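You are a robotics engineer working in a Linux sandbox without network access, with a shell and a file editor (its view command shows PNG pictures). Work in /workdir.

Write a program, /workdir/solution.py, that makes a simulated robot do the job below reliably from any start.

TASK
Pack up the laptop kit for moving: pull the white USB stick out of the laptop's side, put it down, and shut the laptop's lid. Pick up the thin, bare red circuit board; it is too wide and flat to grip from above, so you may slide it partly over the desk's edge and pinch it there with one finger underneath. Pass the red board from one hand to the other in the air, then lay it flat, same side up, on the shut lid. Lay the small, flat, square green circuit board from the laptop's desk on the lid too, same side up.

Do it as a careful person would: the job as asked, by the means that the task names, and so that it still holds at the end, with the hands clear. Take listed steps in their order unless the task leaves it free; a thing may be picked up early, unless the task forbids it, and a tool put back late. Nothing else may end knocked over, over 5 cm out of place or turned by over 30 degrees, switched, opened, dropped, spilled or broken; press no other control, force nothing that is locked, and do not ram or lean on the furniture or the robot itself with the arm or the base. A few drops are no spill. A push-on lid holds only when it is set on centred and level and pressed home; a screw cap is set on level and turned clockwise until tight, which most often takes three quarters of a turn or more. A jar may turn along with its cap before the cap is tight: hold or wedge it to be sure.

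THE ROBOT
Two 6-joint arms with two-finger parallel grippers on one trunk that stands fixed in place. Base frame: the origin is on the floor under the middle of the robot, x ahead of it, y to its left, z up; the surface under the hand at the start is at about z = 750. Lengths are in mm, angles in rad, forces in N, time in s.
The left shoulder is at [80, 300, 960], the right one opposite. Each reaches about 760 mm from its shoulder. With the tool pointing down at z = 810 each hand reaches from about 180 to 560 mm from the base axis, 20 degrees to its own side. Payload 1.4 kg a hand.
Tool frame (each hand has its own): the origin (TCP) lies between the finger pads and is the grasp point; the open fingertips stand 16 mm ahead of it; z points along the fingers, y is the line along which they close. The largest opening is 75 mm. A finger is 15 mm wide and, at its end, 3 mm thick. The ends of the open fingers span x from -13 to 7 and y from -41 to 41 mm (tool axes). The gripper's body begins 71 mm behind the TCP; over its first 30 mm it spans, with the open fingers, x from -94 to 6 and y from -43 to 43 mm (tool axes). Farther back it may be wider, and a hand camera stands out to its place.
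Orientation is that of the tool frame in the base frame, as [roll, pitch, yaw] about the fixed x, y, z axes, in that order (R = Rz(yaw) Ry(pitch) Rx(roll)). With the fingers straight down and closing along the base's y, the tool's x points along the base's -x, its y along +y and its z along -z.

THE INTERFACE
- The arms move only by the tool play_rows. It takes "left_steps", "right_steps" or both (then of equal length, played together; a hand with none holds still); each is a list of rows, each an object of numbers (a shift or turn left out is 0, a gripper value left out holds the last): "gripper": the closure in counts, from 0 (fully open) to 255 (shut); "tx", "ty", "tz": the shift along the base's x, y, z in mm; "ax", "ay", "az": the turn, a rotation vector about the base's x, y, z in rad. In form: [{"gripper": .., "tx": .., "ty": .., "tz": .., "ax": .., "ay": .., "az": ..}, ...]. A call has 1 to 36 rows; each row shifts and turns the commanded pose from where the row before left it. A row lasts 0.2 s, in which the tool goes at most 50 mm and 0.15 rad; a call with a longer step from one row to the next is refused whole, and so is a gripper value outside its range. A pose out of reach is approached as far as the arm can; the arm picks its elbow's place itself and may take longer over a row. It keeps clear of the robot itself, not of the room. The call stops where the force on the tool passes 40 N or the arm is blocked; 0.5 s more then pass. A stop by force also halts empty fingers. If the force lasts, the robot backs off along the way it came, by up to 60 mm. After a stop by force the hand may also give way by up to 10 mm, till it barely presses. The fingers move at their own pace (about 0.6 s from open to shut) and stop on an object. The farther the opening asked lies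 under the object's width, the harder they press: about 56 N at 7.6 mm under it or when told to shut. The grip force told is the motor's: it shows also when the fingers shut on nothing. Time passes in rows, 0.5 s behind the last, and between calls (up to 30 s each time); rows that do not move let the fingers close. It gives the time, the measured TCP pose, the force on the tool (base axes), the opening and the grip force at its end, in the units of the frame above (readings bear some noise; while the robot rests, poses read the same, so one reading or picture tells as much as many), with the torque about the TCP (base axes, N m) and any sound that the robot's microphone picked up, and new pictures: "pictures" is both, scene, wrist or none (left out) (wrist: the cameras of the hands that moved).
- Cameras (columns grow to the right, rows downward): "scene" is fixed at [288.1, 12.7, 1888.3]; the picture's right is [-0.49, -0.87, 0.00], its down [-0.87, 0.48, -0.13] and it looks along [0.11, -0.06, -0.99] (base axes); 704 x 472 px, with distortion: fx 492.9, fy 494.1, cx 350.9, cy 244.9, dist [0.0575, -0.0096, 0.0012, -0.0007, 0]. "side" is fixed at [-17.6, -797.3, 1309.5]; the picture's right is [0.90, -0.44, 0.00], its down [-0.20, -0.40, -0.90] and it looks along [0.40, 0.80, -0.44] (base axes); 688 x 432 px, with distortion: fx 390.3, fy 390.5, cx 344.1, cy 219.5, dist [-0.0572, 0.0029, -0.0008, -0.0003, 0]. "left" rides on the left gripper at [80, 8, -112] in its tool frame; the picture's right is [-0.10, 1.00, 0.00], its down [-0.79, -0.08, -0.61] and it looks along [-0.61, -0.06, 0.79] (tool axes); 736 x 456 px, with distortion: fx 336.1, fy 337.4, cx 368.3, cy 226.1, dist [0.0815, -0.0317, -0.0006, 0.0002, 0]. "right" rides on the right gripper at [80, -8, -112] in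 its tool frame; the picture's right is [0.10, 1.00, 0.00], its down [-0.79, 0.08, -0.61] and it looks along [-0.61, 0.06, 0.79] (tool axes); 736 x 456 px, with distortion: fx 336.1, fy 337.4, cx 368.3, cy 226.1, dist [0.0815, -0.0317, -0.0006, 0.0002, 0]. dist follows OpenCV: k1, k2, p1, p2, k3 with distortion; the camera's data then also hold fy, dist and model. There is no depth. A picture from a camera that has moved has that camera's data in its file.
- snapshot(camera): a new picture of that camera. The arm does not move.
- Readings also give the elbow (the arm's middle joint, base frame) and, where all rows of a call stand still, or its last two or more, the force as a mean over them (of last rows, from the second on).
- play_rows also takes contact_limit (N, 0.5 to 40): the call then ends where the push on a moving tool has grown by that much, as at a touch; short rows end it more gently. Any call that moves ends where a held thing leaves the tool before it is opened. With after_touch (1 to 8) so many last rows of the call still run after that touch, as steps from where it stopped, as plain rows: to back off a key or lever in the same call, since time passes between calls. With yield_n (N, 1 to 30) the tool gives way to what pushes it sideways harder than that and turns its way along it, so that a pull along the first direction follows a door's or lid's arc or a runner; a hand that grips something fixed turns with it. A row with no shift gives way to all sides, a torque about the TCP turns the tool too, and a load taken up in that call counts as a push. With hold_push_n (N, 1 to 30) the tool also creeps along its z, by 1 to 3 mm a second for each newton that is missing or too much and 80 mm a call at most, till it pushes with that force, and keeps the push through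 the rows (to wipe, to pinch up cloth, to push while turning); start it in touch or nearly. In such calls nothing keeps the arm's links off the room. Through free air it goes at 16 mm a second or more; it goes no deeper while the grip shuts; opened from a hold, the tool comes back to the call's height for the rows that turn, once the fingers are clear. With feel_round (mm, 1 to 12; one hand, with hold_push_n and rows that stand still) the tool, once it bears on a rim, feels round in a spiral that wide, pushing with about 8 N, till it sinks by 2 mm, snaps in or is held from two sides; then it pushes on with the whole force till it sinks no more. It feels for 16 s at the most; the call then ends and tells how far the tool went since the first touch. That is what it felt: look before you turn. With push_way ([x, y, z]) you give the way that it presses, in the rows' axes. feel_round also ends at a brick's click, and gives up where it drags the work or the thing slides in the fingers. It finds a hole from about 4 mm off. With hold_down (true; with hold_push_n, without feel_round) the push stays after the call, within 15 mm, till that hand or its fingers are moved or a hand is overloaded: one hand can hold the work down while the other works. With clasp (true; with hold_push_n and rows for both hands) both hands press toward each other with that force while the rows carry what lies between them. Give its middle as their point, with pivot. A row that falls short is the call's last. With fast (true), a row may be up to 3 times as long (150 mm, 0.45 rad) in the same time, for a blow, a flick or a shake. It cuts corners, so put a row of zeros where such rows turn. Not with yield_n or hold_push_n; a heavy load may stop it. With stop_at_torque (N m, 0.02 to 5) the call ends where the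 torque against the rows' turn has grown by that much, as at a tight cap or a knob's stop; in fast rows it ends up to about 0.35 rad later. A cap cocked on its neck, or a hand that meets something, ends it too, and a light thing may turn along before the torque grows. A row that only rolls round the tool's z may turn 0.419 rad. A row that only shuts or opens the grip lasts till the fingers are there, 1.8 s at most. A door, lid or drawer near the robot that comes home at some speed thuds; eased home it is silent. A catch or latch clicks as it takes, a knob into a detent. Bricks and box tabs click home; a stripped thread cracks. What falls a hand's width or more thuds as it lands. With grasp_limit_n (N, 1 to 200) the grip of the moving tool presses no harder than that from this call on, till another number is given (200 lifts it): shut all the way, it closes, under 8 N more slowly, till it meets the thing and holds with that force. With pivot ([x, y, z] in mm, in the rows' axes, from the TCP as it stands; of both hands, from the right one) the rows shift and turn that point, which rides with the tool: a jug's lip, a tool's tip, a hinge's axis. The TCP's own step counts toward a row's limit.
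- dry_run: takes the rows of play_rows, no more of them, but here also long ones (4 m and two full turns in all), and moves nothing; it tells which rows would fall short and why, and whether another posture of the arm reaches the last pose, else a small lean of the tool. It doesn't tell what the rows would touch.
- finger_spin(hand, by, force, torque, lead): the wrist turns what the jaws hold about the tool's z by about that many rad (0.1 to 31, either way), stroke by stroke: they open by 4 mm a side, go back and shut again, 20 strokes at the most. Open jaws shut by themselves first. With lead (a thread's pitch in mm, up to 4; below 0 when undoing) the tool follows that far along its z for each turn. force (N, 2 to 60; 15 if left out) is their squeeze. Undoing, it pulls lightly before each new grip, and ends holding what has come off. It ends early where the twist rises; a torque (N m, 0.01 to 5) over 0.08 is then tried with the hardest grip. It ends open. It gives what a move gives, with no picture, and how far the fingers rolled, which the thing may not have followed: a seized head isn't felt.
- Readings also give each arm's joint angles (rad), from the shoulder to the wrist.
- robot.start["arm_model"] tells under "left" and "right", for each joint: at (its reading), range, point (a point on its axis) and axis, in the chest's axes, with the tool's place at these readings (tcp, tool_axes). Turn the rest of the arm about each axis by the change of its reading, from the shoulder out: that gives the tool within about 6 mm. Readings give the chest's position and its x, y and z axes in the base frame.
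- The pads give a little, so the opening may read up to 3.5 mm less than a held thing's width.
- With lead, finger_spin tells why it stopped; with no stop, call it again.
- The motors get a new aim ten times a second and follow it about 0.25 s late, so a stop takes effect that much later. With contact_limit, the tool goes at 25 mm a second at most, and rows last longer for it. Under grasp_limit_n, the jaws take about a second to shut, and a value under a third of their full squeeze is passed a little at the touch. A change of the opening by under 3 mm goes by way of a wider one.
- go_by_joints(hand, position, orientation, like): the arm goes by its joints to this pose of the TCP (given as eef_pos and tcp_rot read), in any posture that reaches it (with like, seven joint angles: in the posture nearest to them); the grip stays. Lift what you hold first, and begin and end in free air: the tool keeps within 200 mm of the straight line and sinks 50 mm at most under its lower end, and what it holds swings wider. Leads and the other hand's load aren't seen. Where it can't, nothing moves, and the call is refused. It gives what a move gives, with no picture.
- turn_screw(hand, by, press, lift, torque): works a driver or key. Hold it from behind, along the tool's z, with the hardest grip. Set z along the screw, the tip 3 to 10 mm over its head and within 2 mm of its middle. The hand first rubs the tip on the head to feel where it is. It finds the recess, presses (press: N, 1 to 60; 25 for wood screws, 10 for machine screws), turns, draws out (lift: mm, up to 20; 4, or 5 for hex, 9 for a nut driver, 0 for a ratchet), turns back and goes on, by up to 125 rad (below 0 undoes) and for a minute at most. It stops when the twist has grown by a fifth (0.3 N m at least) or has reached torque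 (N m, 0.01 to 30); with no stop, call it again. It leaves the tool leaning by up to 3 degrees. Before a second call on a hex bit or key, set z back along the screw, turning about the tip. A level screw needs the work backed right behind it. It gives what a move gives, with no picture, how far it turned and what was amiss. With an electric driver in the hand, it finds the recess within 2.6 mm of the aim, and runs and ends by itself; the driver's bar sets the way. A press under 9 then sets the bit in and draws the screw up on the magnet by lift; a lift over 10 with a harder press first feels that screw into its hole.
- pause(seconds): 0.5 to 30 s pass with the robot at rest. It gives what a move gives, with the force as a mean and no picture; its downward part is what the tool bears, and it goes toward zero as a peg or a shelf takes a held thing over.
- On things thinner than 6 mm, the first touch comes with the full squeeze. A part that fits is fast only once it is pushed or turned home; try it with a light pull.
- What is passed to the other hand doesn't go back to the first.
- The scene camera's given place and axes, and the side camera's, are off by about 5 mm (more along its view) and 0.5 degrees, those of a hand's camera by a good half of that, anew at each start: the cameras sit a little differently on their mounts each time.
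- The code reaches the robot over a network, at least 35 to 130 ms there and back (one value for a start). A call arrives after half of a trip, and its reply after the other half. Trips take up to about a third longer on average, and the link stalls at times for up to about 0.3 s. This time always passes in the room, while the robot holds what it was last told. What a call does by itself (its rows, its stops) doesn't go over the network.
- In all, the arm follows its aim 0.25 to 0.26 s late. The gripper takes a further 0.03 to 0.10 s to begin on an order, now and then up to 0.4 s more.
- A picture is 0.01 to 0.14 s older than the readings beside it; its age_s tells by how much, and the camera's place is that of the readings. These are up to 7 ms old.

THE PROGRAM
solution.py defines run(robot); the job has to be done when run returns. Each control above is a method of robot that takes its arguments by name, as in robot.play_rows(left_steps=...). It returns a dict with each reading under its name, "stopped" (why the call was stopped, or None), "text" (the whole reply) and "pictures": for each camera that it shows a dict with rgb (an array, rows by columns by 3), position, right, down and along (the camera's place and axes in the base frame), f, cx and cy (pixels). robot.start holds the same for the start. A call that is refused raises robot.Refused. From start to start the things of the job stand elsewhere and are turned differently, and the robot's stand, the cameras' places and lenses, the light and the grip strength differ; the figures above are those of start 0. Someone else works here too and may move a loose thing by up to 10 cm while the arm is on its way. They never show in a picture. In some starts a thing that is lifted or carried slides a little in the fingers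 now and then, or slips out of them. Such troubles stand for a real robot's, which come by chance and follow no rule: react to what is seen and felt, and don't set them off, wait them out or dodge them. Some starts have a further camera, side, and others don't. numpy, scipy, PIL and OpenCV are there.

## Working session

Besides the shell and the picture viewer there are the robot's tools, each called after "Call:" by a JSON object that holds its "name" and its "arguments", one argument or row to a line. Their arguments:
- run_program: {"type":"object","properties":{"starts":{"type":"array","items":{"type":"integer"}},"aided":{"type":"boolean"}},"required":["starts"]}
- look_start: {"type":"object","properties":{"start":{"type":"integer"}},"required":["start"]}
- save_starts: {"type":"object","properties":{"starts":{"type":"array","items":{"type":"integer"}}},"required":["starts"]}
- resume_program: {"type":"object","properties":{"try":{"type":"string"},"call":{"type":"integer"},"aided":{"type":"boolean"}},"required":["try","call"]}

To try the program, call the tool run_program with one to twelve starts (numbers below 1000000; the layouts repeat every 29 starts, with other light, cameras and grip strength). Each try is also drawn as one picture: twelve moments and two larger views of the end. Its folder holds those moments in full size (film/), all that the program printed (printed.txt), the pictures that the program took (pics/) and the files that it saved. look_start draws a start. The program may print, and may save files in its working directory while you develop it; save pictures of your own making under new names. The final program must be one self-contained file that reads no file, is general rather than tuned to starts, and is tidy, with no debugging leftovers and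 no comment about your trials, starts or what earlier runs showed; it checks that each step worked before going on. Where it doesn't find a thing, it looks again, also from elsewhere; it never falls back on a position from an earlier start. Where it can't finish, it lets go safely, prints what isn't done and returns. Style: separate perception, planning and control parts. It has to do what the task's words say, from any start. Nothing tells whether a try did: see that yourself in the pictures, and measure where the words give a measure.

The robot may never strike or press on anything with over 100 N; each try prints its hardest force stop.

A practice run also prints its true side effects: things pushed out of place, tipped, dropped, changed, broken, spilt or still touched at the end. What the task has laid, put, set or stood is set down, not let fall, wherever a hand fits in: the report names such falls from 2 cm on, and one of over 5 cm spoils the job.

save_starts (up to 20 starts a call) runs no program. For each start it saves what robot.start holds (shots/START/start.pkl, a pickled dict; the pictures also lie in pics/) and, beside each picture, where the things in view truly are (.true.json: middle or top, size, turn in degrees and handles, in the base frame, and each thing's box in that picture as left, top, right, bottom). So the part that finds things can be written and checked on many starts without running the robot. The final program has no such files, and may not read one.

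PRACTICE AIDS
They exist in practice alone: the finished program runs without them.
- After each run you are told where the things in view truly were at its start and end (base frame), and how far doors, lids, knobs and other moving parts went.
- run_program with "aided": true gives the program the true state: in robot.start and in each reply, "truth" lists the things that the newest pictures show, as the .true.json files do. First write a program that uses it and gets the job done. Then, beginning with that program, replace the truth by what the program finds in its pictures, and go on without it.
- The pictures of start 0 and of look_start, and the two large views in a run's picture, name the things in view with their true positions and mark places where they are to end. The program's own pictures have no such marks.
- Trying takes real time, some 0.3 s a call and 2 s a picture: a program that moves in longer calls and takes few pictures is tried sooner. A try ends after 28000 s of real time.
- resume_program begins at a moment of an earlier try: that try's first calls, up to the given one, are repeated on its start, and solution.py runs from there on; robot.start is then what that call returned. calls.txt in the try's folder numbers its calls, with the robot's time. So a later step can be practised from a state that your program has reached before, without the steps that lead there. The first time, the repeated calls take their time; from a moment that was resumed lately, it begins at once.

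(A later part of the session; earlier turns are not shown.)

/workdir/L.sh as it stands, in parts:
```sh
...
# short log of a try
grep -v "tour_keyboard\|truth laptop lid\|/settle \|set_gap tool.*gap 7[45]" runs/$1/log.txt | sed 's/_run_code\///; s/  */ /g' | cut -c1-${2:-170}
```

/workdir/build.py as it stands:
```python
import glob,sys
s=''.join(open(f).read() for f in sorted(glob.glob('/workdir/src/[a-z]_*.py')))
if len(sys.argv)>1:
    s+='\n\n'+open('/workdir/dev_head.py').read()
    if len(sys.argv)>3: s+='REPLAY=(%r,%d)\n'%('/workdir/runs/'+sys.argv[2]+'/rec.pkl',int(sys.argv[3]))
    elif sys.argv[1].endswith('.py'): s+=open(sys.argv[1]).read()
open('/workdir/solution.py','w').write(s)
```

Call:
{"name": "run_program", "arguments": {
  "starts": [200,201,202,203,204,205,206,207,208,209],
  "aided": true
}}

```text
start 200: the program ran to its end; ended at 315 s after 172 calls; force stops 0; side effects: none; picture: runs/019_start200/film.png
truly, at the start (base frame, mm): white usb stick middle [486.0, 299.0, 761.0], turned 3.0 degrees; laptop lid middle [661.0, 98.0, 890.0], turned to 109.0 degrees (shut 0.0, open 109.0); bare circuit board middle [359.0, -194.0, 753.0], turned -137.0 degrees; laptop middle [494.0, 77.0, 761.0], turned 3.0 degrees; control board middle [447.0, -336.0, 755.0], turned -4.0 degrees; mouse receiver middle [448.0, 278.0, 761.0], turned 3.0 degrees; phone lead middle [383.0, 441.0, 758.0]; laptop charging plug middle [571.0, 284.0, 761.0], turned 3.0 degrees; programmer lead middle [540.0, -216.0, 753.0]; upload key middle [574.0, 251.0, 773.0], slid to -0.0 (shut 0.0, open 1.0); mouse middle [590.0, -335.0, 769.0], turned 0.0 degrees; mouse wheel middle [621.0, -335.0, 773.0], turned to 0.0 degrees (shut 0.0, open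 360.0); phone lead connector middle [625.0, 348.0, 753.0], turned -59.0 degrees; phone lead plug middle [549.0, 525.0, 843.0], turned -28.0 degrees; phone charger middle [549.0, 525.0, 806.0], turned -28.0 degrees; chip programmer middle [635.0, -176.0, 756.0], turned -24.0 degrees
truly, at the end (base frame, mm): white usb stick middle [486.0, 338.0, 754.0], turned 2.0 degrees; laptop lid middle [495.0, 88.0, 779.0], turned to -0.0 degrees (shut 0.0, open 109.0); bare circuit board middle [471.0, 142.0, 785.0], turned -177.0 degrees; laptop middle [494.0, 77.0, 761.0], turned 3.0 degrees; control board middle [452.0, -16.0, 787.0], turned 138.0 degrees; phone lead middle [383.0, 441.0, 758.0]; mouse receiver middle [448.0, 278.0, 761.0], turned 3.0 degrees; laptop charging plug middle [571.0, 284.0, 761.0], turned 3.0 degrees; programmer lead middle [540.0, -216.0, 753.0]; mouse middle [590.0, -335.0, 769.0], turned 0.0 degrees; phone charger middle [549.0, 525.0, 806.0], turned -28.0 degrees; phone lead connector middle [625.0, 348.0, 753.0], turned -59.0 degrees; plain power strip middle [592.0, 501.0, 764.0], turned -28.0 degrees; chip programmer middle [635.0, -176.0, 756.0], turned -24.0 degrees; laptop charging lead middle [671.0, 386.0, 770.0]; laptop mains plug middle [669.0, 464.0, 803.0], turned -28.0 degrees
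truly, parts that move: laptop lid turns from 0 (shut) to 109 (open) degrees: 109 at the start, -0 to 109.1 on the way, -0 at the end; upload key slides from 0 (shut) to 1 (open) mm: -0 at the start, -0 to -0 on the way, -0 at the end; mouse wheel turns from 0 (shut) to 360 (open) degrees: 0 at the start, 0 to 0 on the way, 0 at the end; laptop power key slides from 0 (shut) to 1 (open) mm: -0 at the start, -0 to -0 on the way, -0 at the end
Trouble: injected slip.
The laptop kit is packed.

start 201: the program ran to its end; ended at 465 s after 287 calls; force stops 0; side effects: blank board doesn't lie flat; picture: runs/019_start201/film.png
truly, at the start (base frame, mm): white usb stick middle [486.0, 199.0, 761.0], turned 3.0 degrees; laptop lid middle [661.0, -2.0, 890.0], turned to 109.0 degrees (shut 0.0, open 109.0); bare circuit board middle [375.0, -383.0, 753.0], turned 96.0 degrees; laptop middle [494.0, -23.0, 761.0], turned 3.0 degrees; control board middle [289.0, -450.0, 755.0], turned 71.0 degrees; phone lead middle [383.0, 341.0, 758.0]; mouse receiver middle [448.0, 178.0, 761.0], turned 3.0 degrees; programmer lead middle [540.0, -316.0, 753.0]; phone lead plug middle [549.0, 425.0, 843.0], turned -28.0 degrees; phone charger middle [549.0, 425.0, 806.0], turned -28.0 degrees; laptop charging plug middle [571.0, 184.0, 761.0], turned 3.0 degrees; plain power strip middle [592.0, 401.0, 764.0], turned -28.0 degrees; upload key middle [574.0, 151.0, 773.0], slid to -0.0 (shut 0.0, open 1.0); mouse middle [590.0, -435.0, 769.0], turned 0.0 degrees; laptop power key middle [593.0, -164.0, 773.0], slid to -0.0 (shut 0.0, open 1.0); phone lead connector middle [625.0, 248.0, 753.0], turned -59.0 degrees
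truly, at the end (base frame, mm): white usb stick middle [482.0, 239.0, 754.0], turned 4.0 degrees; laptop lid middle [495.0, -12.0, 779.0], turned to -0.0 degrees (shut 0.0, open 109.0); bare circuit board middle [343.0, -186.0, 771.0], turned -169.0 degrees; laptop middle [494.0, -23.0, 761.0], turned 3.0 degrees; control board middle [314.0, -531.0, 755.0], turned 0.0 degrees; phone lead middle [383.0, 341.0, 758.0]; mouse receiver middle [448.0, 178.0, 761.0], turned 3.0 degrees; phone lead plug middle [549.0, 425.0, 843.0], turned -28.0 degrees; programmer lead middle [540.0, -316.0, 753.0]; phone charger middle [549.0, 425.0, 806.0], turned -28.0 degrees; plain power strip middle [592.0, 401.0, 764.0], turned -28.0 degrees; laptop charging plug middle [571.0, 184.0, 761.0], turned 3.0 degrees; mouse middle [590.0, -435.0, 769.0], turned 0.0 degrees; red load wire middle [293.0, 645.0, 785.0]; phone lead connector middle [625.0, 248.0, 753.0], turned -59.0 degrees; chip programmer middle [635.0, -276.0, 756.0], turned -24.0 degrees
truly, parts that move: laptop lid turns from 0 (shut) to 109 (open) degrees: 109 at the start, -0 to 109.1 on the way, -0 at the end; upload key slides from 0 (shut) to 1 (open) mm: -0 at the start, -0 to -0 on the way, -0 at the end; laptop power key slides from 0 (shut) to 1 (open) mm: -0 at the start, -0 to -0 on the way, -0 at the end
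Trouble: the red board is not where it should be.
Trouble: injected slip.
Trouble: the red board is not where it should be.
Trouble: the red board is not where it should be.
Trouble: the red board is not where it should be.
Trouble: the red board is not where it should be.
Trouble: the red board is not where it should be.
Not done: lay the red board on the lid; lay the green board on the lid; take the hands away.

start 202: the program ran to its end; ended at 468 s after 274 calls; force stops 0; side effects: blank board doesn't lie flat; picture: runs/019_start202/film.png
truly, at the start (base frame, mm): white usb stick middle [486.0, 199.0, 761.0], turned 3.0 degrees; laptop lid middle [661.0, -2.0, 890.0], turned to 109.0 degrees (shut 0.0, open 109.0); bare circuit board middle [320.0, -332.0, 753.0], turned -70.0 degrees; laptop middle [494.0, -23.0, 761.0], turned 3.0 degrees; control board middle [413.0, -443.0, 755.0], turned 33.0 degrees; phone lead middle [383.0, 341.0, 758.0]; mouse receiver middle [448.0, 178.0, 761.0], turned 3.0 degrees; programmer lead middle [540.0, -316.0, 753.0]; phone lead plug middle [549.0, 425.0, 843.0], turned -28.0 degrees; phone charger middle [549.0, 425.0, 806.0], turned -28.0 degrees; laptop charging plug middle [571.0, 184.0, 761.0], turned 3.0 degrees; plain power strip middle [592.0, 401.0, 764.0], turned -28.0 degrees; upload key middle [574.0, 151.0, 773.0], slid to -0.0 (shut 0.0, open 1.0); mouse middle [590.0, -435.0, 769.0], turned 0.0 degrees; laptop power key middle [593.0, -164.0, 773.0], slid to -0.0 (shut 0.0, open 1.0); phone lead connector middle [625.0, 248.0, 753.0], turned -59.0 degrees
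truly, at the end (base frame, mm): white usb stick middle [482.0, 240.0, 754.0], turned 5.0 degrees; laptop lid middle [495.0, -12.0, 779.0], turned to -0.0 degrees (shut 0.0, open 109.0); bare circuit board middle [350.0, -140.0, 772.0], turned 3.0 degrees; laptop middle [494.0, -23.0, 761.0], turned 3.0 degrees; control board middle [446.0, -386.0, 755.0], turned 44.0 degrees; phone lead middle [383.0, 341.0, 758.0]; mouse receiver middle [448.0, 178.0, 761.0], turned 3.0 degrees; phone lead plug middle [549.0, 425.0, 843.0], turned -28.0 degrees; programmer lead middle [540.0, -316.0, 753.0]; phone charger middle [549.0, 425.0, 806.0], turned -28.0 degrees; mouse middle [590.0, -435.0, 769.0], turned 0.0 degrees; plain power strip middle [592.0, 401.0, 764.0], turned -28.0 degrees; laptop charging plug middle [571.0, 184.0, 761.0], turned 3.0 degrees; current sensor middle [255.0, 611.0, 754.0], turned 25.0 degrees; red load wire middle [293.0, 645.0, 785.0]; chip programmer middle [635.0, -276.0, 756.0], turned -24.0 degrees
truly, parts that move: laptop lid turns from 0 (shut) to 109 (open) degrees: 109 at the start, -0 to 109.1 on the way, -0 at the end; upload key slides from 0 (shut) to 1 (open) mm: -0 at the start, -0 to -0 on the way, -0 at the end; laptop power key slides from 0 (shut) to 1 (open) mm: -0 at the start, -0 to -0 on the way, -0 at the end; mouse wheel turns from 0 (shut) to 360 (open) degrees: 0 at the start, 0 to 0 on the way, 0 at the end
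Trouble: the red board is not where it should be.
Trouble: injected slip.
Trouble: the red board is not where it should be.
Trouble: the red board is not where it should be.
Trouble: the red board is not where it should be.
Trouble: the red board is not where it should be.
Trouble: the red board is not where it should be.
Not done: lay the red board on the lid; lay the green board on the lid; take the hands away.

start 203: the program ran to its end; ended at 352 s after 199 calls; force stops 0; side effects: none; picture: runs/019_start203/film.png
truly, at the start (base frame, mm): white usb stick middle [486.0, 249.0, 761.0], turned 3.0 degrees; laptop lid middle [661.0, 48.0, 890.0], turned to 109.0 degrees (shut 0.0, open 109.0); bare circuit board middle [373.0, -271.0, 753.0], turned -64.0 degrees; laptop middle [494.0, 27.0, 761.0], turned 3.0 degrees; control board middle [359.0, -404.0, 755.0], turned 150.0 degrees; mouse receiver middle [448.0, 228.0, 761.0], turned 3.0 degrees; phone lead middle [383.0, 391.0, 758.0]; programmer lead middle [540.0, -266.0, 753.0]; laptop charging plug middle [571.0, 234.0, 761.0], turned 3.0 degrees; phone lead plug middle [549.0, 475.0, 843.0], turned -28.0 degrees; mouse middle [590.0, -385.0, 769.0], turned 0.0 degrees; phone charger middle [549.0, 475.0, 806.0], turned -28.0 degrees; phone lead connector middle [625.0, 298.0, 753.0], turned -59.0 degrees; mouse wheel middle [621.0, -385.0, 773.0], turned to 0.0 degrees (shut 0.0, open 360.0); plain power strip middle [592.0, 451.0, 764.0], turned -28.0 degrees; chip programmer middle [635.0, -226.0, 756.0], turned -24.0 degrees
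truly, at the end (base frame, mm): white usb stick middle [485.0, 292.0, 754.0], turned 3.0 degrees; laptop lid middle [495.0, 38.0, 779.0], turned to -0.0 degrees (shut 0.0, open 109.0); bare circuit board middle [471.0, 90.0, 785.0], turned 3.0 degrees; laptop middle [494.0, 27.0, 761.0], turned 3.0 degrees; control board middle [454.0, -65.0, 787.0], turned -177.0 degrees; phone lead middle [383.0, 391.0, 758.0]; mouse receiver middle [448.0, 228.0, 761.0], turned 3.0 degrees; programmer lead middle [540.0, -265.0, 753.0]; phone lead plug middle [549.0, 475.0, 843.0], turned -28.0 degrees; phone charger middle [549.0, 475.0, 806.0], turned -28.0 degrees; laptop charging plug middle [571.0, 235.0, 761.0], turned 3.0 degrees; mouse middle [590.0, -385.0, 769.0], turned 0.0 degrees; plain power strip middle [592.0, 451.0, 764.0], turned -28.0 degrees; mouse wheel middle [621.0, -385.0, 773.0], turned to 0.0 degrees (shut 0.0, open 360.0); phone lead connector middle [625.0, 298.0, 753.0], turned -59.0 degrees; chip programmer middle [635.0, -226.0, 756.0], turned -24.0 degrees
truly, parts that move: laptop lid turns from 0 (shut) to 109 (open) degrees: 109 at the start, -0 to 109.1 on the way, -0 at the end; mouse wheel turns from 0 (shut) to 360 (open) degrees: 0 at the start, 0 to 0 on the way, 0 at the end; laptop power key slides from 0 (shut) to 1 (open) mm: -0 at the start, -0 to -0 on the way, -0 at the end; upload key slides from 0 (shut) to 1 (open) mm: -0 at the start, -0 to -0 on the way, -0 at the end
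Trouble: injected slip.
The laptop kit is packed.

start 204: the program ran to its end; ended at 335 s after 186 calls; force stops 0; side effects: none; picture: runs/019_start204/film.png
truly, at the start (base frame, mm): white usb stick middle [486.0, 249.0, 761.0], turned 3.0 degrees; laptop lid middle [661.0, 48.0, 890.0], turned to 109.0 degrees (shut 0.0, open 109.0); bare circuit board middle [373.0, -243.0, 753.0], turned 151.0 degrees; laptop middle [494.0, 27.0, 761.0], turned 3.0 degrees; control board middle [353.0, -357.0, 755.0], turned -137.0 degrees; mouse receiver middle [448.0, 228.0, 761.0], turned 3.0 degrees; phone lead middle [383.0, 391.0, 758.0]; programmer lead middle [540.0, -266.0, 753.0]; laptop charging plug middle [571.0, 234.0, 761.0], turned 3.0 degrees; upload key middle [574.0, 201.0, 773.0], slid to -0.0 (shut 0.0, open 1.0); phone lead plug middle [549.0, 475.0, 843.0], turned -28.0 degrees; mouse middle [590.0, -385.0, 769.0], turned 0.0 degrees; phone charger middle [549.0, 475.0, 806.0], turned -28.0 degrees; phone lead connector middle [625.0, 298.0, 753.0], turned -59.0 degrees; plain power strip middle [592.0, 451.0, 764.0], turned -28.0 degrees; chip programmer middle [635.0, -226.0, 756.0], turned -24.0 degrees
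truly, at the end (base frame, mm): white usb stick middle [483.0, 290.0, 754.0], turned 4.0 degrees; laptop lid middle [495.0, 38.0, 779.0], turned to -0.0 degrees (shut 0.0, open 109.0); bare circuit board middle [445.0, 89.0, 785.0], turned -177.0 degrees; laptop middle [494.0, 27.0, 761.0], turned 3.0 degrees; control board middle [453.0, -66.0, 787.0], turned -177.0 degrees; phone lead middle [383.0, 391.0, 758.0]; mouse receiver middle [448.0, 228.0, 761.0], turned 3.0 degrees; programmer lead middle [540.0, -266.0, 753.0]; phone lead plug middle [549.0, 475.0, 843.0], turned -28.0 degrees; phone charger middle [549.0, 475.0, 806.0], turned -28.0 degrees; laptop charging plug middle [571.0, 234.0, 761.0], turned 3.0 degrees; mouse middle [590.0, -385.0, 769.0], turned 0.0 degrees; upload key middle [574.0, 201.0, 773.0], slid to -0.0 (shut 0.0, open 1.0); plain power strip middle [592.0, 451.0, 764.0], turned -28.0 degrees; phone lead connector middle [625.0, 298.0, 753.0], turned -59.0 degrees; chip programmer middle [635.0, -226.0, 756.0], turned -24.0 degrees
truly, parts that move: laptop lid turns from 0 (shut) to 109 (open) degrees: 109 at the start, -0 to 109.1 on the way, -0 at the end; upload key slides from 0 (shut) to 1 (open) mm: -0 at the start, -0 to -0 on the way, -0 at the end; laptop power key slides from 0 (shut) to 1 (open) mm: -0 at the start, -0 to -0 on the way, -0 at the end; mouse wheel turns from 0 (shut) to 360 (open) degrees: 0 at the start, 0 to 0 on the way, 0 at the end
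Trouble: injected slip.
The laptop kit is packed.

start 205: the program ran to its end; ended at 396 s after 219 calls; force stops 0; side effects: none; picture: runs/019_start205/film.png
truly, at the start (base frame, mm): white usb stick middle [486.0, 199.0, 761.0], turned 3.0 degrees; laptop lid middle [661.0, -2.0, 890.0], turned to 109.0 degrees (shut 0.0, open 109.0); bare circuit board middle [326.0, -349.0, 753.0], turned 12.0 degrees; laptop middle [494.0, -23.0, 761.0], turned 3.0 degrees; control board middle [445.0, -436.0, 755.0], turned -12.0 degrees; phone lead middle [383.0, 341.0, 758.0]; mouse receiver middle [448.0, 178.0, 761.0], turned 3.0 degrees; programmer lead middle [540.0, -316.0, 753.0]; phone charger middle [549.0, 425.0, 806.0], turned -28.0 degrees; laptop charging plug middle [571.0, 184.0, 761.0], turned 3.0 degrees; plain power strip middle [592.0, 401.0, 764.0], turned -28.0 degrees; upload key middle [574.0, 151.0, 773.0], slid to -0.0 (shut 0.0, open 1.0); mouse middle [590.0, -435.0, 769.0], turned 0.0 degrees; laptop power key middle [593.0, -164.0, 773.0], slid to -0.0 (shut 0.0, open 1.0); phone lead connector middle [625.0, 248.0, 753.0], turned -59.0 degrees; chip programmer middle [635.0, -276.0, 756.0], turned -24.0 degrees
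truly, at the end (base frame, mm): white usb stick middle [480.0, 238.0, 754.0], turned 5.0 degrees; laptop lid middle [495.0, -12.0, 779.0], turned to -0.0 degrees (shut 0.0, open 109.0); bare circuit board middle [439.0, 83.0, 785.0], turned 3.0 degrees; laptop middle [494.0, -23.0, 761.0], turned 3.0 degrees; control board middle [444.0, -71.0, 787.0], turned 91.0 degrees; phone lead middle [383.0, 341.0, 758.0]; mouse receiver middle [448.0, 178.0, 761.0], turned 3.0 degrees; phone lead plug middle [549.0, 425.0, 843.0], turned -28.0 degrees; programmer lead middle [540.0, -316.0, 753.0]; phone charger middle [549.0, 425.0, 806.0], turned -28.0 degrees; plain power strip middle [592.0, 401.0, 764.0], turned -28.0 degrees; mouse middle [590.0, -435.0, 769.0], turned 0.0 degrees; laptop charging plug middle [571.0, 184.0, 761.0], turned 3.0 degrees; current sensor middle [255.0, 611.0, 754.0], turned 25.0 degrees; red load wire middle [293.0, 645.0, 785.0]; phone lead connector middle [625.0, 248.0, 753.0], turned -59.0 degrees
truly, parts that move: laptop lid turns from 0 (shut) to 109 (open) degrees: 109 at the start, -0 to 109.1 on the way, -0 at the end; upload key slides from 0 (shut) to 1 (open) mm: -0 at the start, -0 to -0 on the way, -0 at the end; laptop power key slides from 0 (shut) to 1 (open) mm: -0 at the start, -0 to -0 on the way, -0 at the end; mouse wheel turns from 0 (shut) to 360 (open) degrees: 0 at the start, 0 to 0 on the way, 0 at the end
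Trouble: the red board is not where it should be.
Trouble: injected slip.
Trouble: the green board is not where it should be.
Trouble: the green board has moved.
The laptop kit is packed.

start 206: the program ran to its end; ended at 369 s after 211 calls; force stops 0; side effects: control board doesn't lie flat; picture: runs/019_start206/film.png
truly, at the start (base frame, mm): white usb stick middle [486.0, 299.0, 761.0], turned 3.0 degrees; laptop lid middle [661.0, 98.0, 890.0], turned to 109.0 degrees (shut 0.0, open 109.0); bare circuit board middle [354.0, -196.0, 753.0], turned -69.0 degrees; laptop middle [494.0, 77.0, 761.0], turned 3.0 degrees; control board middle [310.0, -330.0, 755.0], turned 87.0 degrees; mouse receiver middle [448.0, 278.0, 761.0], turned 3.0 degrees; phone lead middle [383.0, 441.0, 758.0]; laptop charging plug middle [571.0, 284.0, 761.0], turned 3.0 degrees; programmer lead middle [540.0, -216.0, 753.0]; upload key middle [574.0, 251.0, 773.0], slid to -0.0 (shut 0.0, open 1.0); mouse middle [590.0, -335.0, 769.0], turned 0.0 degrees; mouse wheel middle [621.0, -335.0, 773.0], turned to 0.0 degrees (shut 0.0, open 360.0); phone lead connector middle [625.0, 348.0, 753.0], turned -59.0 degrees; phone lead plug middle [549.0, 525.0, 843.0], turned -28.0 degrees; phone charger middle [549.0, 525.0, 806.0], turned -28.0 degrees; chip programmer middle [635.0, -176.0, 756.0], turned -24.0 degrees
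truly, at the end (base frame, mm): white usb stick middle [484.0, 341.0, 754.0], turned 3.0 degrees; laptop lid middle [495.0, 88.0, 779.0], turned to -0.0 degrees (shut 0.0, open 109.0); bare circuit board middle [474.0, 142.0, 785.0], turned 3.0 degrees; laptop middle [494.0, 77.0, 761.0], turned 3.0 degrees; control board middle [438.0, -130.0, 762.0], turned -21.0 degrees; phone lead middle [383.0, 441.0, 758.0]; mouse receiver middle [448.0, 278.0, 761.0], turned 3.0 degrees; laptop charging plug middle [571.0, 284.0, 761.0], turned 3.0 degrees; programmer lead middle [540.0, -216.0, 753.0]; mouse middle [590.0, -335.0, 769.0], turned 0.0 degrees; phone lead plug middle [549.0, 525.0, 843.0], turned -28.0 degrees; phone charger middle [549.0, 525.0, 806.0], turned -28.0 degrees; phone lead connector middle [625.0, 348.0, 753.0], turned -59.0 degrees; plain power strip middle [592.0, 501.0, 764.0], turned -28.0 degrees; laptop charging lead middle [671.0, 386.0, 770.0]; chip programmer middle [635.0, -176.0, 756.0], turned -24.0 degrees
truly, parts that move: laptop lid turns from 0 (shut) to 109 (open) degrees: 109 at the start, -0 to 109.1 on the way, -0 at the end; upload key slides from 0 (shut) to 1 (open) mm: -0 at the start, -0 to -0 on the way, -0 at the end; mouse wheel turns from 0 (shut) to 360 (open) degrees: 0 at the start, 0 to 0 on the way, 0 at the end; laptop power key slides from 0 (shut) to 1 (open) mm: -0 at the start, -0 to -0 on the way, -0 at the end
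Trouble: injected slip.
Trouble: there is no room to take the green board.
Trouble: there is no room to take the green board.
Trouble: there is no room to take the green board.
Trouble: there is no room to take the green board.
Trouble: there is no room to take the green board.
Not done: lay the green board on the lid; take the hands away.

start 207: the program ran to its end; ended at 388 s after 206 calls; force stops 0; side effects: none; picture: runs/019_start207/film.png
truly, at the start (base frame, mm): white usb stick middle [486.0, 299.0, 761.0], turned 3.0 degrees; laptop lid middle [661.0, 98.0, 890.0], turned to 109.0 degrees (shut 0.0, open 109.0); bare circuit board middle [373.0, -197.0, 753.0], turned 153.0 degrees; laptop middle [494.0, 77.0, 761.0], turned 3.0 degrees; control board middle [346.0, -313.0, 755.0], turned -38.0 degrees; mouse receiver middle [448.0, 278.0, 761.0], turned 3.0 degrees; phone lead middle [383.0, 441.0, 758.0]; laptop charging plug middle [571.0, 284.0, 761.0], turned 3.0 degrees; programmer lead middle [540.0, -216.0, 753.0]; upload key middle [574.0, 251.0, 773.0], slid to -0.0 (shut 0.0, open 1.0); mouse middle [590.0, -335.0, 769.0], turned 0.0 degrees; mouse wheel middle [621.0, -335.0, 773.0], turned to 0.0 degrees (shut 0.0, open 360.0); phone lead connector middle [625.0, 348.0, 753.0], turned -59.0 degrees; phone lead plug middle [549.0, 525.0, 843.0], turned -28.0 degrees; phone charger middle [549.0, 525.0, 806.0], turned -28.0 degrees; chip programmer middle [635.0, -176.0, 756.0], turned -24.0 degrees
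truly, at the end (base frame, mm): white usb stick middle [486.0, 341.0, 754.0], turned 4.0 degrees; laptop lid middle [495.0, 88.0, 779.0], turned to -0.0 degrees (shut 0.0, open 109.0); bare circuit board middle [470.0, 140.0, 785.0], turned -132.0 degrees; laptop middle [494.0, 77.0, 761.0], turned 3.0 degrees; control board middle [455.0, -15.0, 787.0], turned -42.0 degrees; mouse receiver middle [448.0, 278.0, 761.0], turned 3.0 degrees; phone lead middle [383.0, 441.0, 758.0]; laptop charging plug middle [571.0, 284.0, 761.0], turned 3.0 degrees; programmer lead middle [540.0, -216.0, 753.0]; mouse middle [590.0, -335.0, 769.0], turned 0.0 degrees; phone charger middle [549.0, 525.0, 806.0], turned -28.0 degrees; phone lead connector middle [625.0, 348.0, 753.0], turned -59.0 degrees; plain power strip middle [592.0, 501.0, 764.0], turned -28.0 degrees; chip programmer middle [635.0, -176.0, 756.0], turned -24.0 degrees; laptop charging lead middle [671.0, 386.0, 770.0]; laptop mains plug middle [669.0, 464.0, 803.0], turned -28.0 degrees
truly, parts that move: laptop lid turns from 0 (shut) to 109 (open) degrees: 109 at the start, -0 to 109.1 on the way, -0 at the end; upload key slides from 0 (shut) to 1 (open) mm: -0 at the start, -0 to -0 on the way, -0 at the end; mouse wheel turns from 0 (shut) to 360 (open) degrees: 0 at the start, 0 to 0 on the way, 0 at the end; laptop power key slides from 0 (shut) to 1 (open) mm: -0 at the start, -0 to -0 on the way, -0 at the end
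Trouble: injected slip.
The right hand stays where it is: the right hand cannot reach its place.
The laptop kit is packed.

start 208: the program ran to its end; ended at 321 s after 169 calls; force stops 0; side effects: none; picture: runs/019_start208/film.png
truly, at the start (base frame, mm): white usb stick middle [486.0, 249.0, 761.0], turned 3.0 degrees; laptop lid middle [661.0, 48.0, 890.0], turned to 109.0 degrees (shut 0.0, open 109.0); bare circuit board middle [345.0, -293.0, 753.0], turned -153.0 degrees; laptop middle [494.0, 27.0, 761.0], turned 3.0 degrees; control board middle [469.0, -358.0, 755.0], turned 176.0 degrees; mouse receiver middle [448.0, 228.0, 761.0], turned 3.0 degrees; phone lead middle [383.0, 391.0, 758.0]; programmer lead middle [540.0, -266.0, 753.0]; laptop charging plug middle [571.0, 234.0, 761.0], turned 3.0 degrees; upload key middle [574.0, 201.0, 773.0], slid to -0.0 (shut 0.0, open 1.0); phone lead plug middle [549.0, 475.0, 843.0], turned -28.0 degrees; mouse middle [590.0, -385.0, 769.0], turned 0.0 degrees; phone charger middle [549.0, 475.0, 806.0], turned -28.0 degrees; phone lead connector middle [625.0, 298.0, 753.0], turned -59.0 degrees; mouse wheel middle [621.0, -385.0, 773.0], turned to 0.0 degrees (shut 0.0, open 360.0); plain power strip middle [592.0, 451.0, 764.0], turned -28.0 degrees
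truly, at the end (base frame, mm): white usb stick middle [484.0, 289.0, 754.0], turned 4.0 degrees; laptop lid middle [495.0, 38.0, 779.0], turned to -0.0 degrees (shut 0.0, open 109.0); bare circuit board middle [471.0, 91.0, 785.0], turned -132.0 degrees; laptop middle [494.0, 27.0, 761.0], turned 3.0 degrees; control board middle [485.0, -66.0, 787.0], turned -177.0 degrees; phone lead middle [383.0, 391.0, 758.0]; mouse receiver middle [448.0, 228.0, 761.0], turned 3.0 degrees; programmer lead middle [540.0, -266.0, 753.0]; phone lead plug middle [549.0, 475.0, 843.0], turned -28.0 degrees; phone charger middle [549.0, 475.0, 806.0], turned -28.0 degrees; laptop charging plug middle [571.0, 234.0, 761.0], turned 3.0 degrees; mouse middle [590.0, -385.0, 769.0], turned 0.0 degrees; plain power strip middle [592.0, 451.0, 764.0], turned -28.0 degrees; phone lead connector middle [625.0, 298.0, 753.0], turned -59.0 degrees; chip programmer middle [635.0, -226.0, 756.0], turned -24.0 degrees; laptop charging lead middle [671.0, 336.0, 770.0]
truly, parts that move: laptop lid turns from 0 (shut) to 109 (open) degrees: 109 at the start, -0 to 109.2 on the way, -0 at the end; upload key slides from 0 (shut) to 1 (open) mm: -0 at the start, -0 to -0 on the way, -0 at the end; mouse wheel turns from 0 (shut) to 360 (open) degrees: 0 at the start, 0 to 0 on the way, 0 at the end; laptop power key slides from 0 (shut) to 1 (open) mm: -0 at the start, -0 to -0 on the way, -0 at the end
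Trouble: injected slip.
The laptop kit is packed.

start 209: the program ran to its end; ended at 339 s after 192 calls; force stops 0; side effects: none; picture: runs/019_start209/film.png
truly, at the start (base frame, mm): white usb stick middle [436.0, 249.0, 761.0], turned 3.0 degrees; laptop lid middle [611.0, 48.0, 890.0], turned to 109.0 degrees (shut 0.0, open 109.0); bare circuit board middle [269.0, -273.0, 753.0], turned -94.0 degrees; laptop middle [444.0, 27.0, 761.0], turned 3.0 degrees; control board middle [368.0, -400.0, 755.0], turned -171.0 degrees; mouse receiver middle [398.0, 228.0, 761.0], turned 3.0 degrees; programmer lead middle [490.0, -266.0, 753.0]; phone lead middle [333.0, 391.0, 758.0]; laptop charging plug middle [521.0, 234.0, 761.0], turned 3.0 degrees; upload key middle [524.0, 201.0, 773.0], slid to -0.0 (shut 0.0, open 1.0); mouse middle [540.0, -385.0, 769.0], turned 0.0 degrees; phone lead plug middle [499.0, 475.0, 843.0], turned -28.0 degrees; phone charger middle [499.0, 475.0, 806.0], turned -28.0 degrees; phone lead connector middle [575.0, 298.0, 753.0], turned -59.0 degrees; chip programmer middle [585.0, -226.0, 756.0], turned -24.0 degrees; plain power strip middle [542.0, 451.0, 764.0], turned -28.0 degrees
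truly, at the end (base frame, mm): white usb stick middle [435.0, 291.0, 754.0], turned 3.0 degrees; laptop lid middle [445.0, 38.0, 779.0], turned to -0.0 degrees (shut 0.0, open 109.0); bare circuit board middle [398.0, 18.0, 785.0], turned -25.0 degrees; laptop middle [444.0, 27.0, 761.0], turned 3.0 degrees; control board middle [404.0, -67.0, 787.0], turned -177.0 degrees; phone lead middle [333.0, 391.0, 758.0]; mouse receiver middle [398.0, 228.0, 761.0], turned 3.0 degrees; programmer lead middle [490.0, -266.0, 753.0]; phone charger middle [499.0, 475.0, 806.0], turned -28.0 degrees; laptop charging plug middle [521.0, 234.0, 761.0], turned 3.0 degrees; mouse middle [540.0, -385.0, 769.0], turned 0.0 degrees; mouse wheel middle [571.0, -385.0, 773.0], turned to 0.0 degrees (shut 0.0, open 360.0); plain power strip middle [542.0, 451.0, 764.0], turned -28.0 degrees; phone lead connector middle [575.0, 298.0, 753.0], turned -59.0 degrees; chip programmer middle [585.0, -226.0, 756.0], turned -24.0 degrees; laptop charging lead middle [621.0, 336.0, 770.0]
truly, parts that move: laptop lid turns from 0 (shut) to 109 (open) degrees: 109 at the start, -0 to 109.1 on the way, -0 at the end; upload key slides from 0 (shut) to 1 (open) mm: -0 at the start, -0 to -0 on the way, -0 at the end; laptop power key slides from 0 (shut) to 1 (open) mm: -0 at the start, -0 to -0 on the way, -0 at the end; mouse wheel turns from 0 (shut) to 360 (open) degrees: 0 at the start, 0 to 0 on the way, 0 at the end
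Trouble: the red board is not where it should be.
Trouble: injected slip.
Trouble: there is no room to lay the green board.
The laptop kit is packed.
```

```bash
cd /workdir && for s in 201 202 205 209; do echo == $s; grep -n "find_board red z755 \[\|truth bare\|!!!\|@@@" runs/019_start$s/log.txt | sed 's/  */ /g' | cut -c1-150 | uniq -f1 | head -24; done
```

```text
== 201
3: truth bare circuit board [375.0, -383.0, 753.0] 96.0 0 
145: find_board red z755 [ 371.2 -382.9 754.8] yaw -84.3 tilt 0.1 [22 24 22 1] (0.1s)
152: truth bare circuit board [375.0, -383.0, 753.0] 96.0 0 
195: find_board red z755 [ 372.1 -385.1 754.8] yaw -84.0 tilt 0.0 [24 13 0 21] (0.1s)
207: truth bare circuit board [375.0, -383.0, 753.0] 96.0 0 
236: truth bare circuit board [322.0, -411.0, 753.0] 95.0 0 
240:!!! TROUBLE the red board is not where it should be
248: truth bare circuit board [322.0, -411.0, 753.0] 95.0 0 
300: find_board red z755 [ 319. -412.7 754.6] yaw -85.1 tilt 0.1 [24 24 24 24] (0.1s)
310: truth bare circuit board [322.0, -411.0, 753.0] 95.0 0 
313: find_board red z755 [ 321. -410.8 755.4] yaw -85.3 tilt 0.1 [22 18 24 24] (0.1s)
328: truth bare circuit board [273.0, -410.0, 753.0] 180.0 0 
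331: find_board red z755 [ 272. -409.5 754.9] yaw -0.3 tilt 0.0 [22 24 23 21] (0.1s)
349: truth bare circuit board [335.0, -213.0, 807.0] -166.0 27 
368:@@@ FAULT 201 /workdir/runs/019_start201 left red put_down 0.2
372: truth bare circuit board [343.0, -186.0, 771.0] -169.0 21 
375:!!! TROUBLE injected slip
388: truth bare circuit board [343.0, -186.0, 771.0] -169.0 21 
400: find_board red z755 [ 342.3 -180.4 754.8] yaw 17.4 tilt 0.0 [ 8 12 24 5] (0.1s)
406: truth bare circuit board [343.0, -186.0, 771.0] -169.0 21 
421: find_board red z755 [ 337.9 -182.9 754.8] yaw 19.4 tilt 0.0 [22 10 9 0] (0.1s)
426: truth bare circuit board [343.0, -186.0, 771.0] -169.0 21 
429: find_board red z755 [ 341.3 -180.4 754.8] yaw 17.6 tilt 0.0 [10 9 24 8] (0.1s)
435: truth bare circuit board [343.0, -186.0, 771.0] -169.0 21 
== 202
3: truth bare circuit board [320.0, -332.0, 753.0] -70.0 0 
144: find_board red z755 [ 319.2 -333.3 754.8] yaw -70.4 tilt 0.1 [23 22 22 23] (0.1s)
151: truth bare circuit board [320.0, -332.0, 753.0] -70.0 0 
154: find_board red z755 [ 319.4 -332.9 754.8] yaw -70.0 tilt 0.0 [24 22 16 21] (0.1s)
159: truth bare circuit board [320.0, -332.0, 753.0] -70.0 0 
174: truth bare circuit board [324.0, -391.0, 753.0] -71.0 0 
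178:!!! TROUBLE the red board is not where it should be
186: truth bare circuit board [324.0, -391.0, 753.0] -71.0 0 
199: find_board red z755 [ 323.8 -391.9 754.9] yaw -71.3 tilt 0.0 [23 19 10 22] (0.1s)
204: truth bare circuit board [324.0, -391.0, 753.0] -71.0 0 
251: find_board red z755 [ 323.8 -392.2 755.3] yaw -71.4 tilt 0.2 [13 22 23 24] (0.1s)
268: truth bare circuit board [276.0, -411.0, 753.0] 0.0 0 
271: find_board red z755 [ 276.4 -410.9 756. ] yaw 0.6 tilt 0.0 [24 24 20 24] (0.1s)
291: truth bare circuit board [332.0, -214.0, 805.0] 17.0 27 
308:@@@ FAULT 202 /workdir/runs/019_start202 left red put_down 0.35
312: truth bare circuit board [350.0, -140.0, 772.0] 3.0 23 
315:!!! TROUBLE injected slip
328: truth bare circuit board [350.0, -140.0, 772.0] 3.0 23 
331: find_board red z755 [ 346.8 -134.3 754.8] yaw 14.0 tilt 0.0 [15 10 21 3] (0.1s)
336: truth bare circuit board [350.0, -140.0, 772.0] 3.0 23 
339: find_board red z755 [ 345.7 -131.2 754.8] yaw 15.9 tilt 0.0 [16 6 19 10] (0.1s)
344: truth bare circuit board [350.0, -140.0, 772.0] 3.0 23 
358: find_board red z755 [ 348.9 -133.9 754.8] yaw 14.0 tilt 0.0 [15 9 21 5] (0.1s)
363: truth bare circuit board [350.0, -140.0, 772.0] 3.0 23 
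== 205
3: truth bare circuit board [326.0, -349.0, 753.0] 12.0 0 
154: find_board red z755 [ 325. -349.1 754.7] yaw 12.1 tilt 0.0 [20 0 18 24] (0.1s)
159: truth bare circuit board [326.0, -349.0, 753.0] 12.0 0 
174: truth bare circuit board [348.0, -301.0, 753.0] 13.0 0 
178:!!! TROUBLE the red board is not where it should be
186: truth bare circuit board [348.0, -301.0, 753.0] 13.0 0 
189: find_board red z755 [ 347. -302.1 754.6] yaw 13.0 tilt 0.8 [24 19 21 24] (0.1s)
195: truth bare circuit board [348.0, -301.0, 753.0] 13.0 0 
198: find_board red z755 [ 347.1 -301. 754.6] yaw 13.1 tilt 0.0 [24 24 19 24] (0.1s)
203: truth bare circuit board [348.0, -301.0, 753.0] 13.0 0 
220: find_board red z755 [ 347.5 -299.8 755. ] yaw 13.2 tilt 0.0 [24 23 24 24] (0.1s)
239: truth bare circuit board [277.0, -424.0, 753.0] 0.0 0 
242: find_board red z755 [ 276.7 -423.3 756.1] yaw 0.2 tilt 0.0 [24 24 22 22] (0.1s)
259: truth bare circuit board [335.0, -220.0, 806.0] 22.0 26 
283: truth bare circuit board [439.0, 83.0, 785.0] 3.0 0 
334:@@@ FAULT 205 /workdir/runs/019_start205 right green lay_board 0.68
338: truth bare circuit board [439.0, 83.0, 785.0] 3.0 0 
341:!!! TROUBLE injected slip
353: truth bare circuit board [439.0, 83.0, 785.0] 3.0 0 
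388:!!! TROUBLE the green board is not where it should be
400: truth bare circuit board [439.0, 83.0, 785.0] 3.0 0 
435:!!! TROUBLE the green board has moved
447: truth bare circuit board [439.0, 83.0, 785.0] 3.0 0 
== 209
3: truth bare circuit board [269.0, -273.0, 753.0] -94.0 0 
147: find_board red z755 [ 266.2 -276.9 755.2] yaw 86.0 tilt 0.1 [ 0 24 24 24] (0.2s)
153: truth bare circuit board [269.0, -273.0, 753.0] -94.0 0 
156: find_board red z755 [ 267.4 -275.7 755.2] yaw -93.4 tilt 0.0 [24 13 0 8] (0.1s)
162: truth bare circuit board [269.0, -273.0, 753.0] -94.0 0 
177: truth bare circuit board [263.0, -343.0, 753.0] -94.0 0 
181:!!! TROUBLE the red board is not where it should be
189: truth bare circuit board [263.0, -343.0, 753.0] -94.0 0 
192: find_board red z755 [ 258.7 -344.7 755.2] yaw -93.6 tilt 0.0 [ 0 24 24 18] (0.1s)
197: truth bare circuit board [263.0, -343.0, 753.0] -94.0 0 
225: find_board red z755 [ 262.6 -342.2 756. ] yaw 86.7 tilt 0.1 [12 24 24 24] (0.1s)
240: truth bare circuit board [230.0, -440.0, 753.0] -179.0 0 
243: find_board red z755 [ 229.9 -440.6 756.3] yaw 1.1 tilt 0.0 [20 24 24 23] (0.1s)
259: truth bare circuit board [314.0, -280.0, 791.0] -144.0 35 
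277:@@@ FAULT 209 /workdir/runs/019_start209 left red put_down 0.8
281: truth bare circuit board [398.0, 18.0, 785.0] -25.0 0 
284:!!! TROUBLE injected slip
297: truth bare circuit board [398.0, 18.0, 785.0] -25.0 0 
369:!!! TROUBLE there is no room to lay the green board
382: truth bare circuit board [398.0, 18.0, 785.0] -25.0 0 
```

View /workdir/runs/019_start201/film.png

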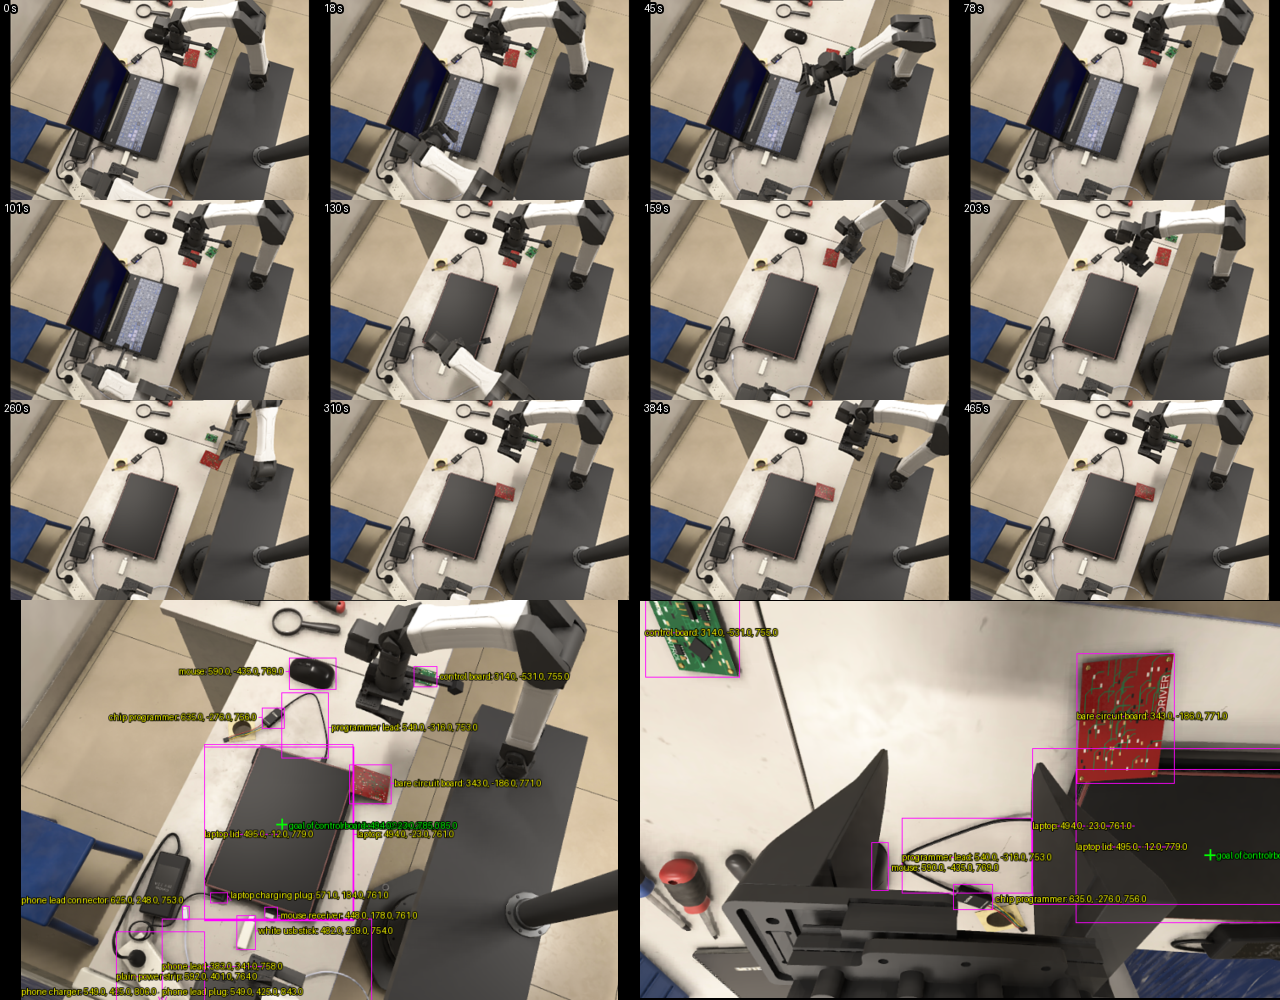

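```bash
cd /workdir && python3 build.py dev && for s in 205 206 207 209; do echo == $s; sed -n '/@@@/,$p' runs/019_start$s/log.txt | grep "truth control\|truth bare\|!!!\|@@@\|find_board.*\[\|best_of" | sed 's/  */ /g' | cut -c1-130 | uniq | head -22; done
```

```text
== 205
@@@ FAULT 205 /workdir/runs/019_start205 right green lay_board 0.68
 truth bare circuit board [439.0, 83.0, 785.0] 3.0 0 
 truth control board [443.0, -222.0, 764.0] 2.0 17 
!!! TROUBLE injected slip
 truth bare circuit board [439.0, 83.0, 785.0] 3.0 0 
 truth control board [443.0, -222.0, 764.0] 2.0 17 
 find_board red z788 [433. 74.2 787.7] yaw 3.4 tilt 0.0 [ 5 6 24 24] (0.1s)
 truth bare circuit board [439.0, 83.0, 785.0] 3.0 0 
 truth control board [443.0, -222.0, 764.0] 2.0 17 
 find_board green z755 [ 431.1 -213.6 754.6] yaw -87.6 tilt 0.0 [ 0 24 20 10] (0.1s)
 truth bare circuit board [439.0, 83.0, 785.0] 3.0 0 
 truth control board [443.0, -222.0, 764.0] 2.0 17 
 find_board green z755 [ 436.4 -226.4 754.6] yaw -87.6 tilt 0.0 [ 6 18 19 0] (0.1s)
 best_of take the green board 12.3 n 16 k 12
 truth bare circuit board [439.0, 83.0, 785.0] 3.0 0 
 truth control board [443.0, -222.0, 764.0] 2.0 17 
!!! TROUBLE the green board is not where it should be
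 truth bare circuit board [439.0, 83.0, 785.0] 3.0 0 
 truth control board [443.0, -222.0, 764.0] 2.0 17 
 find_board red z788 [431.6 72.6 787.7] yaw 3.2 tilt 0.0 [ 6 0 24 24] (0.1s)
 truth bare circuit board [439.0, 83.0, 785.0] 3.0 0 
 truth control board [443.0, -222.0, 764.0] 2.0 17 
== 206
@@@ FAULT 206 /workdir/runs/019_start206 right green lay_board 0.78
 truth bare circuit board [474.0, 142.0, 785.0] 3.0 0 
 truth control board [438.0, -130.0, 762.0] -21.0 20 
!!! TROUBLE injected slip
 truth bare circuit board [474.0, 142.0, 785.0] 3.0 0 
 truth control board [438.0, -130.0, 762.0] -21.0 20 
 truth bare circuit board [474.0, 142.0, 785.0] 3.0 0 
 truth control board [438.0, -130.0, 762.0] -21.0 20 
 find_board green z755 [ 429.8 -125.6 754.9] yaw 66.8 tilt 0.1 [21 21 6 20] (0.1s)
 truth bare circuit board [474.0, 142.0, 785.0] 3.0 0 
 truth control board [438.0, -130.0, 762.0] -21.0 20 
 find_board green z755 [ 429. -125.4 754.9] yaw 68.9 tilt 0.0 [22 24 9 2] (0.1s)
 best_of take the green board -0.4 n 16 k 8
!!! TROUBLE there is no room to take the green board
 truth bare circuit board [474.0, 142.0, 785.0] 3.0 0 
 truth control board [438.0, -130.0, 762.0] -21.0 20 
 truth bare circuit board [474.0, 142.0, 785.0] 3.0 0 
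 truth control board [438.0, -130.0, 762.0] -21.0 20 
 find_board green z755 [ 428.9 -126.2 754.9] yaw 66.7 tilt 0.1 [21 9 7 23] (0.1s)
 truth bare circuit board [474.0, 142.0, 785.0] 3.0 0 
 truth control board [438.0, -130.0, 762.0] -21.0 20 
 find_board green z755 [ 429.3 -124.6 754.9] yaw 68.4 tilt 0.0 [22 23 8 2] (0.1s)
== 207
@@@ FAULT 207 /workdir/runs/019_start207 right red pinch_red 0.7
 truth bare circuit board [315.0, -392.0, 777.0] 178.0 27 
 truth control board [430.0, -358.0, 755.0] 0.0 0 
!!! TROUBLE injected slip
 truth bare circuit board [333.0, -375.0, 753.0] -171.0 0 
 truth control board [430.0, -358.0, 755.0] 0.0 0 
 truth bare circuit board [333.0, -375.0, 753.0] -171.0 0 
 truth control board [430.0, -358.0, 755.0] 0.0 0 
 find_board green z755 [ 428.8 -359.5 754.6] yaw 0.4 tilt 0.1 [24 24 7 24] (0.1s)
 truth bare circuit board [333.0, -375.0, 753.0] -171.0 0 
 truth control board [430.0, -358.0, 755.0] 0.0 0 
 find_board green z755 [ 436.8 -367.9 754.6] yaw -88.1 tilt 0.0 [17 19 6 0] (0.1s)
 truth bare circuit board [333.0, -375.0, 753.0] -171.0 0 
 truth control board [430.0, -358.0, 755.0] 0.0 0 
 truth bare circuit board [333.0, -375.0, 753.0] -171.0 0 
 truth control board [430.0, -358.0, 755.0] 0.0 0 
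 truth bare circuit board [333.0, -375.0, 753.0] -171.0 0 
 truth control board [430.0, -358.0, 755.0] 0.0 0 
 find_board red z755 [ 328.3 -380.2 754.5] yaw 9.1 tilt 0.1 [24 22 23 24] (0.1s)
 best_of pinch the red board 10.7 n 75 k 54
 best_of slide the red board 17.9 n 8 k 0
 truth bare circuit board [333.0, -375.0, 753.0] -171.0 0 
== 209
@@@ FAULT 209 /workdir/runs/019_start209 left red put_down 0.8
 truth bare circuit board [398.0, 18.0, 785.0] -25.0 0 
 truth control board [368.0, -400.0, 755.0] -171.0 0 
!!! TROUBLE injected slip
 truth bare circuit board [398.0, 18.0, 785.0] -25.0 0 
 truth control board [368.0, -400.0, 755.0] -171.0 0 
 find_board red z788 [390.8 9.7 788.2] yaw -24.2 tilt 0.1 [21 2 23 24] (0.1s)
 find_board green z755 [ 365.9 -400.5 755.2] yaw 8.5 tilt 0.1 [23 23 0 23] (0.1s)
 truth bare circuit board [398.0, 18.0, 785.0] -25.0 0 
 truth control board [368.0, -400.0, 755.0] -171.0 0 
 truth bare circuit board [398.0, 18.0, 785.0] -25.0 0 
 truth control board [368.0, -400.0, 755.0] -171.0 0 
 truth bare circuit board [398.0, 18.0, 785.0] -25.0 0 
 truth control board [368.0, -400.0, 755.0] -171.0 0 
 find_board red z788 [391.1 10.1 788.2] yaw -24.1 tilt 0.1 [22 14 23 24] (0.1s)
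 find_board green z755 [ 367.4 -400.3 755.2] yaw 8.5 tilt 0.1 [23 24 0 22] (0.1s)
 truth bare circuit board [398.0, 18.0, 785.0] -25.0 0 
 truth control board [368.0, -400.0, 755.0] -171.0 0 
 truth bare circuit board [398.0, 18.0, 785.0] -25.0 0 
 truth control board [368.0, -400.0, 755.0] -171.0 0 
 best_of take the green board 15.0 n 16 k 0
 truth bare circuit board [398.0, 18.0, 785.0] -25.0 0 
```

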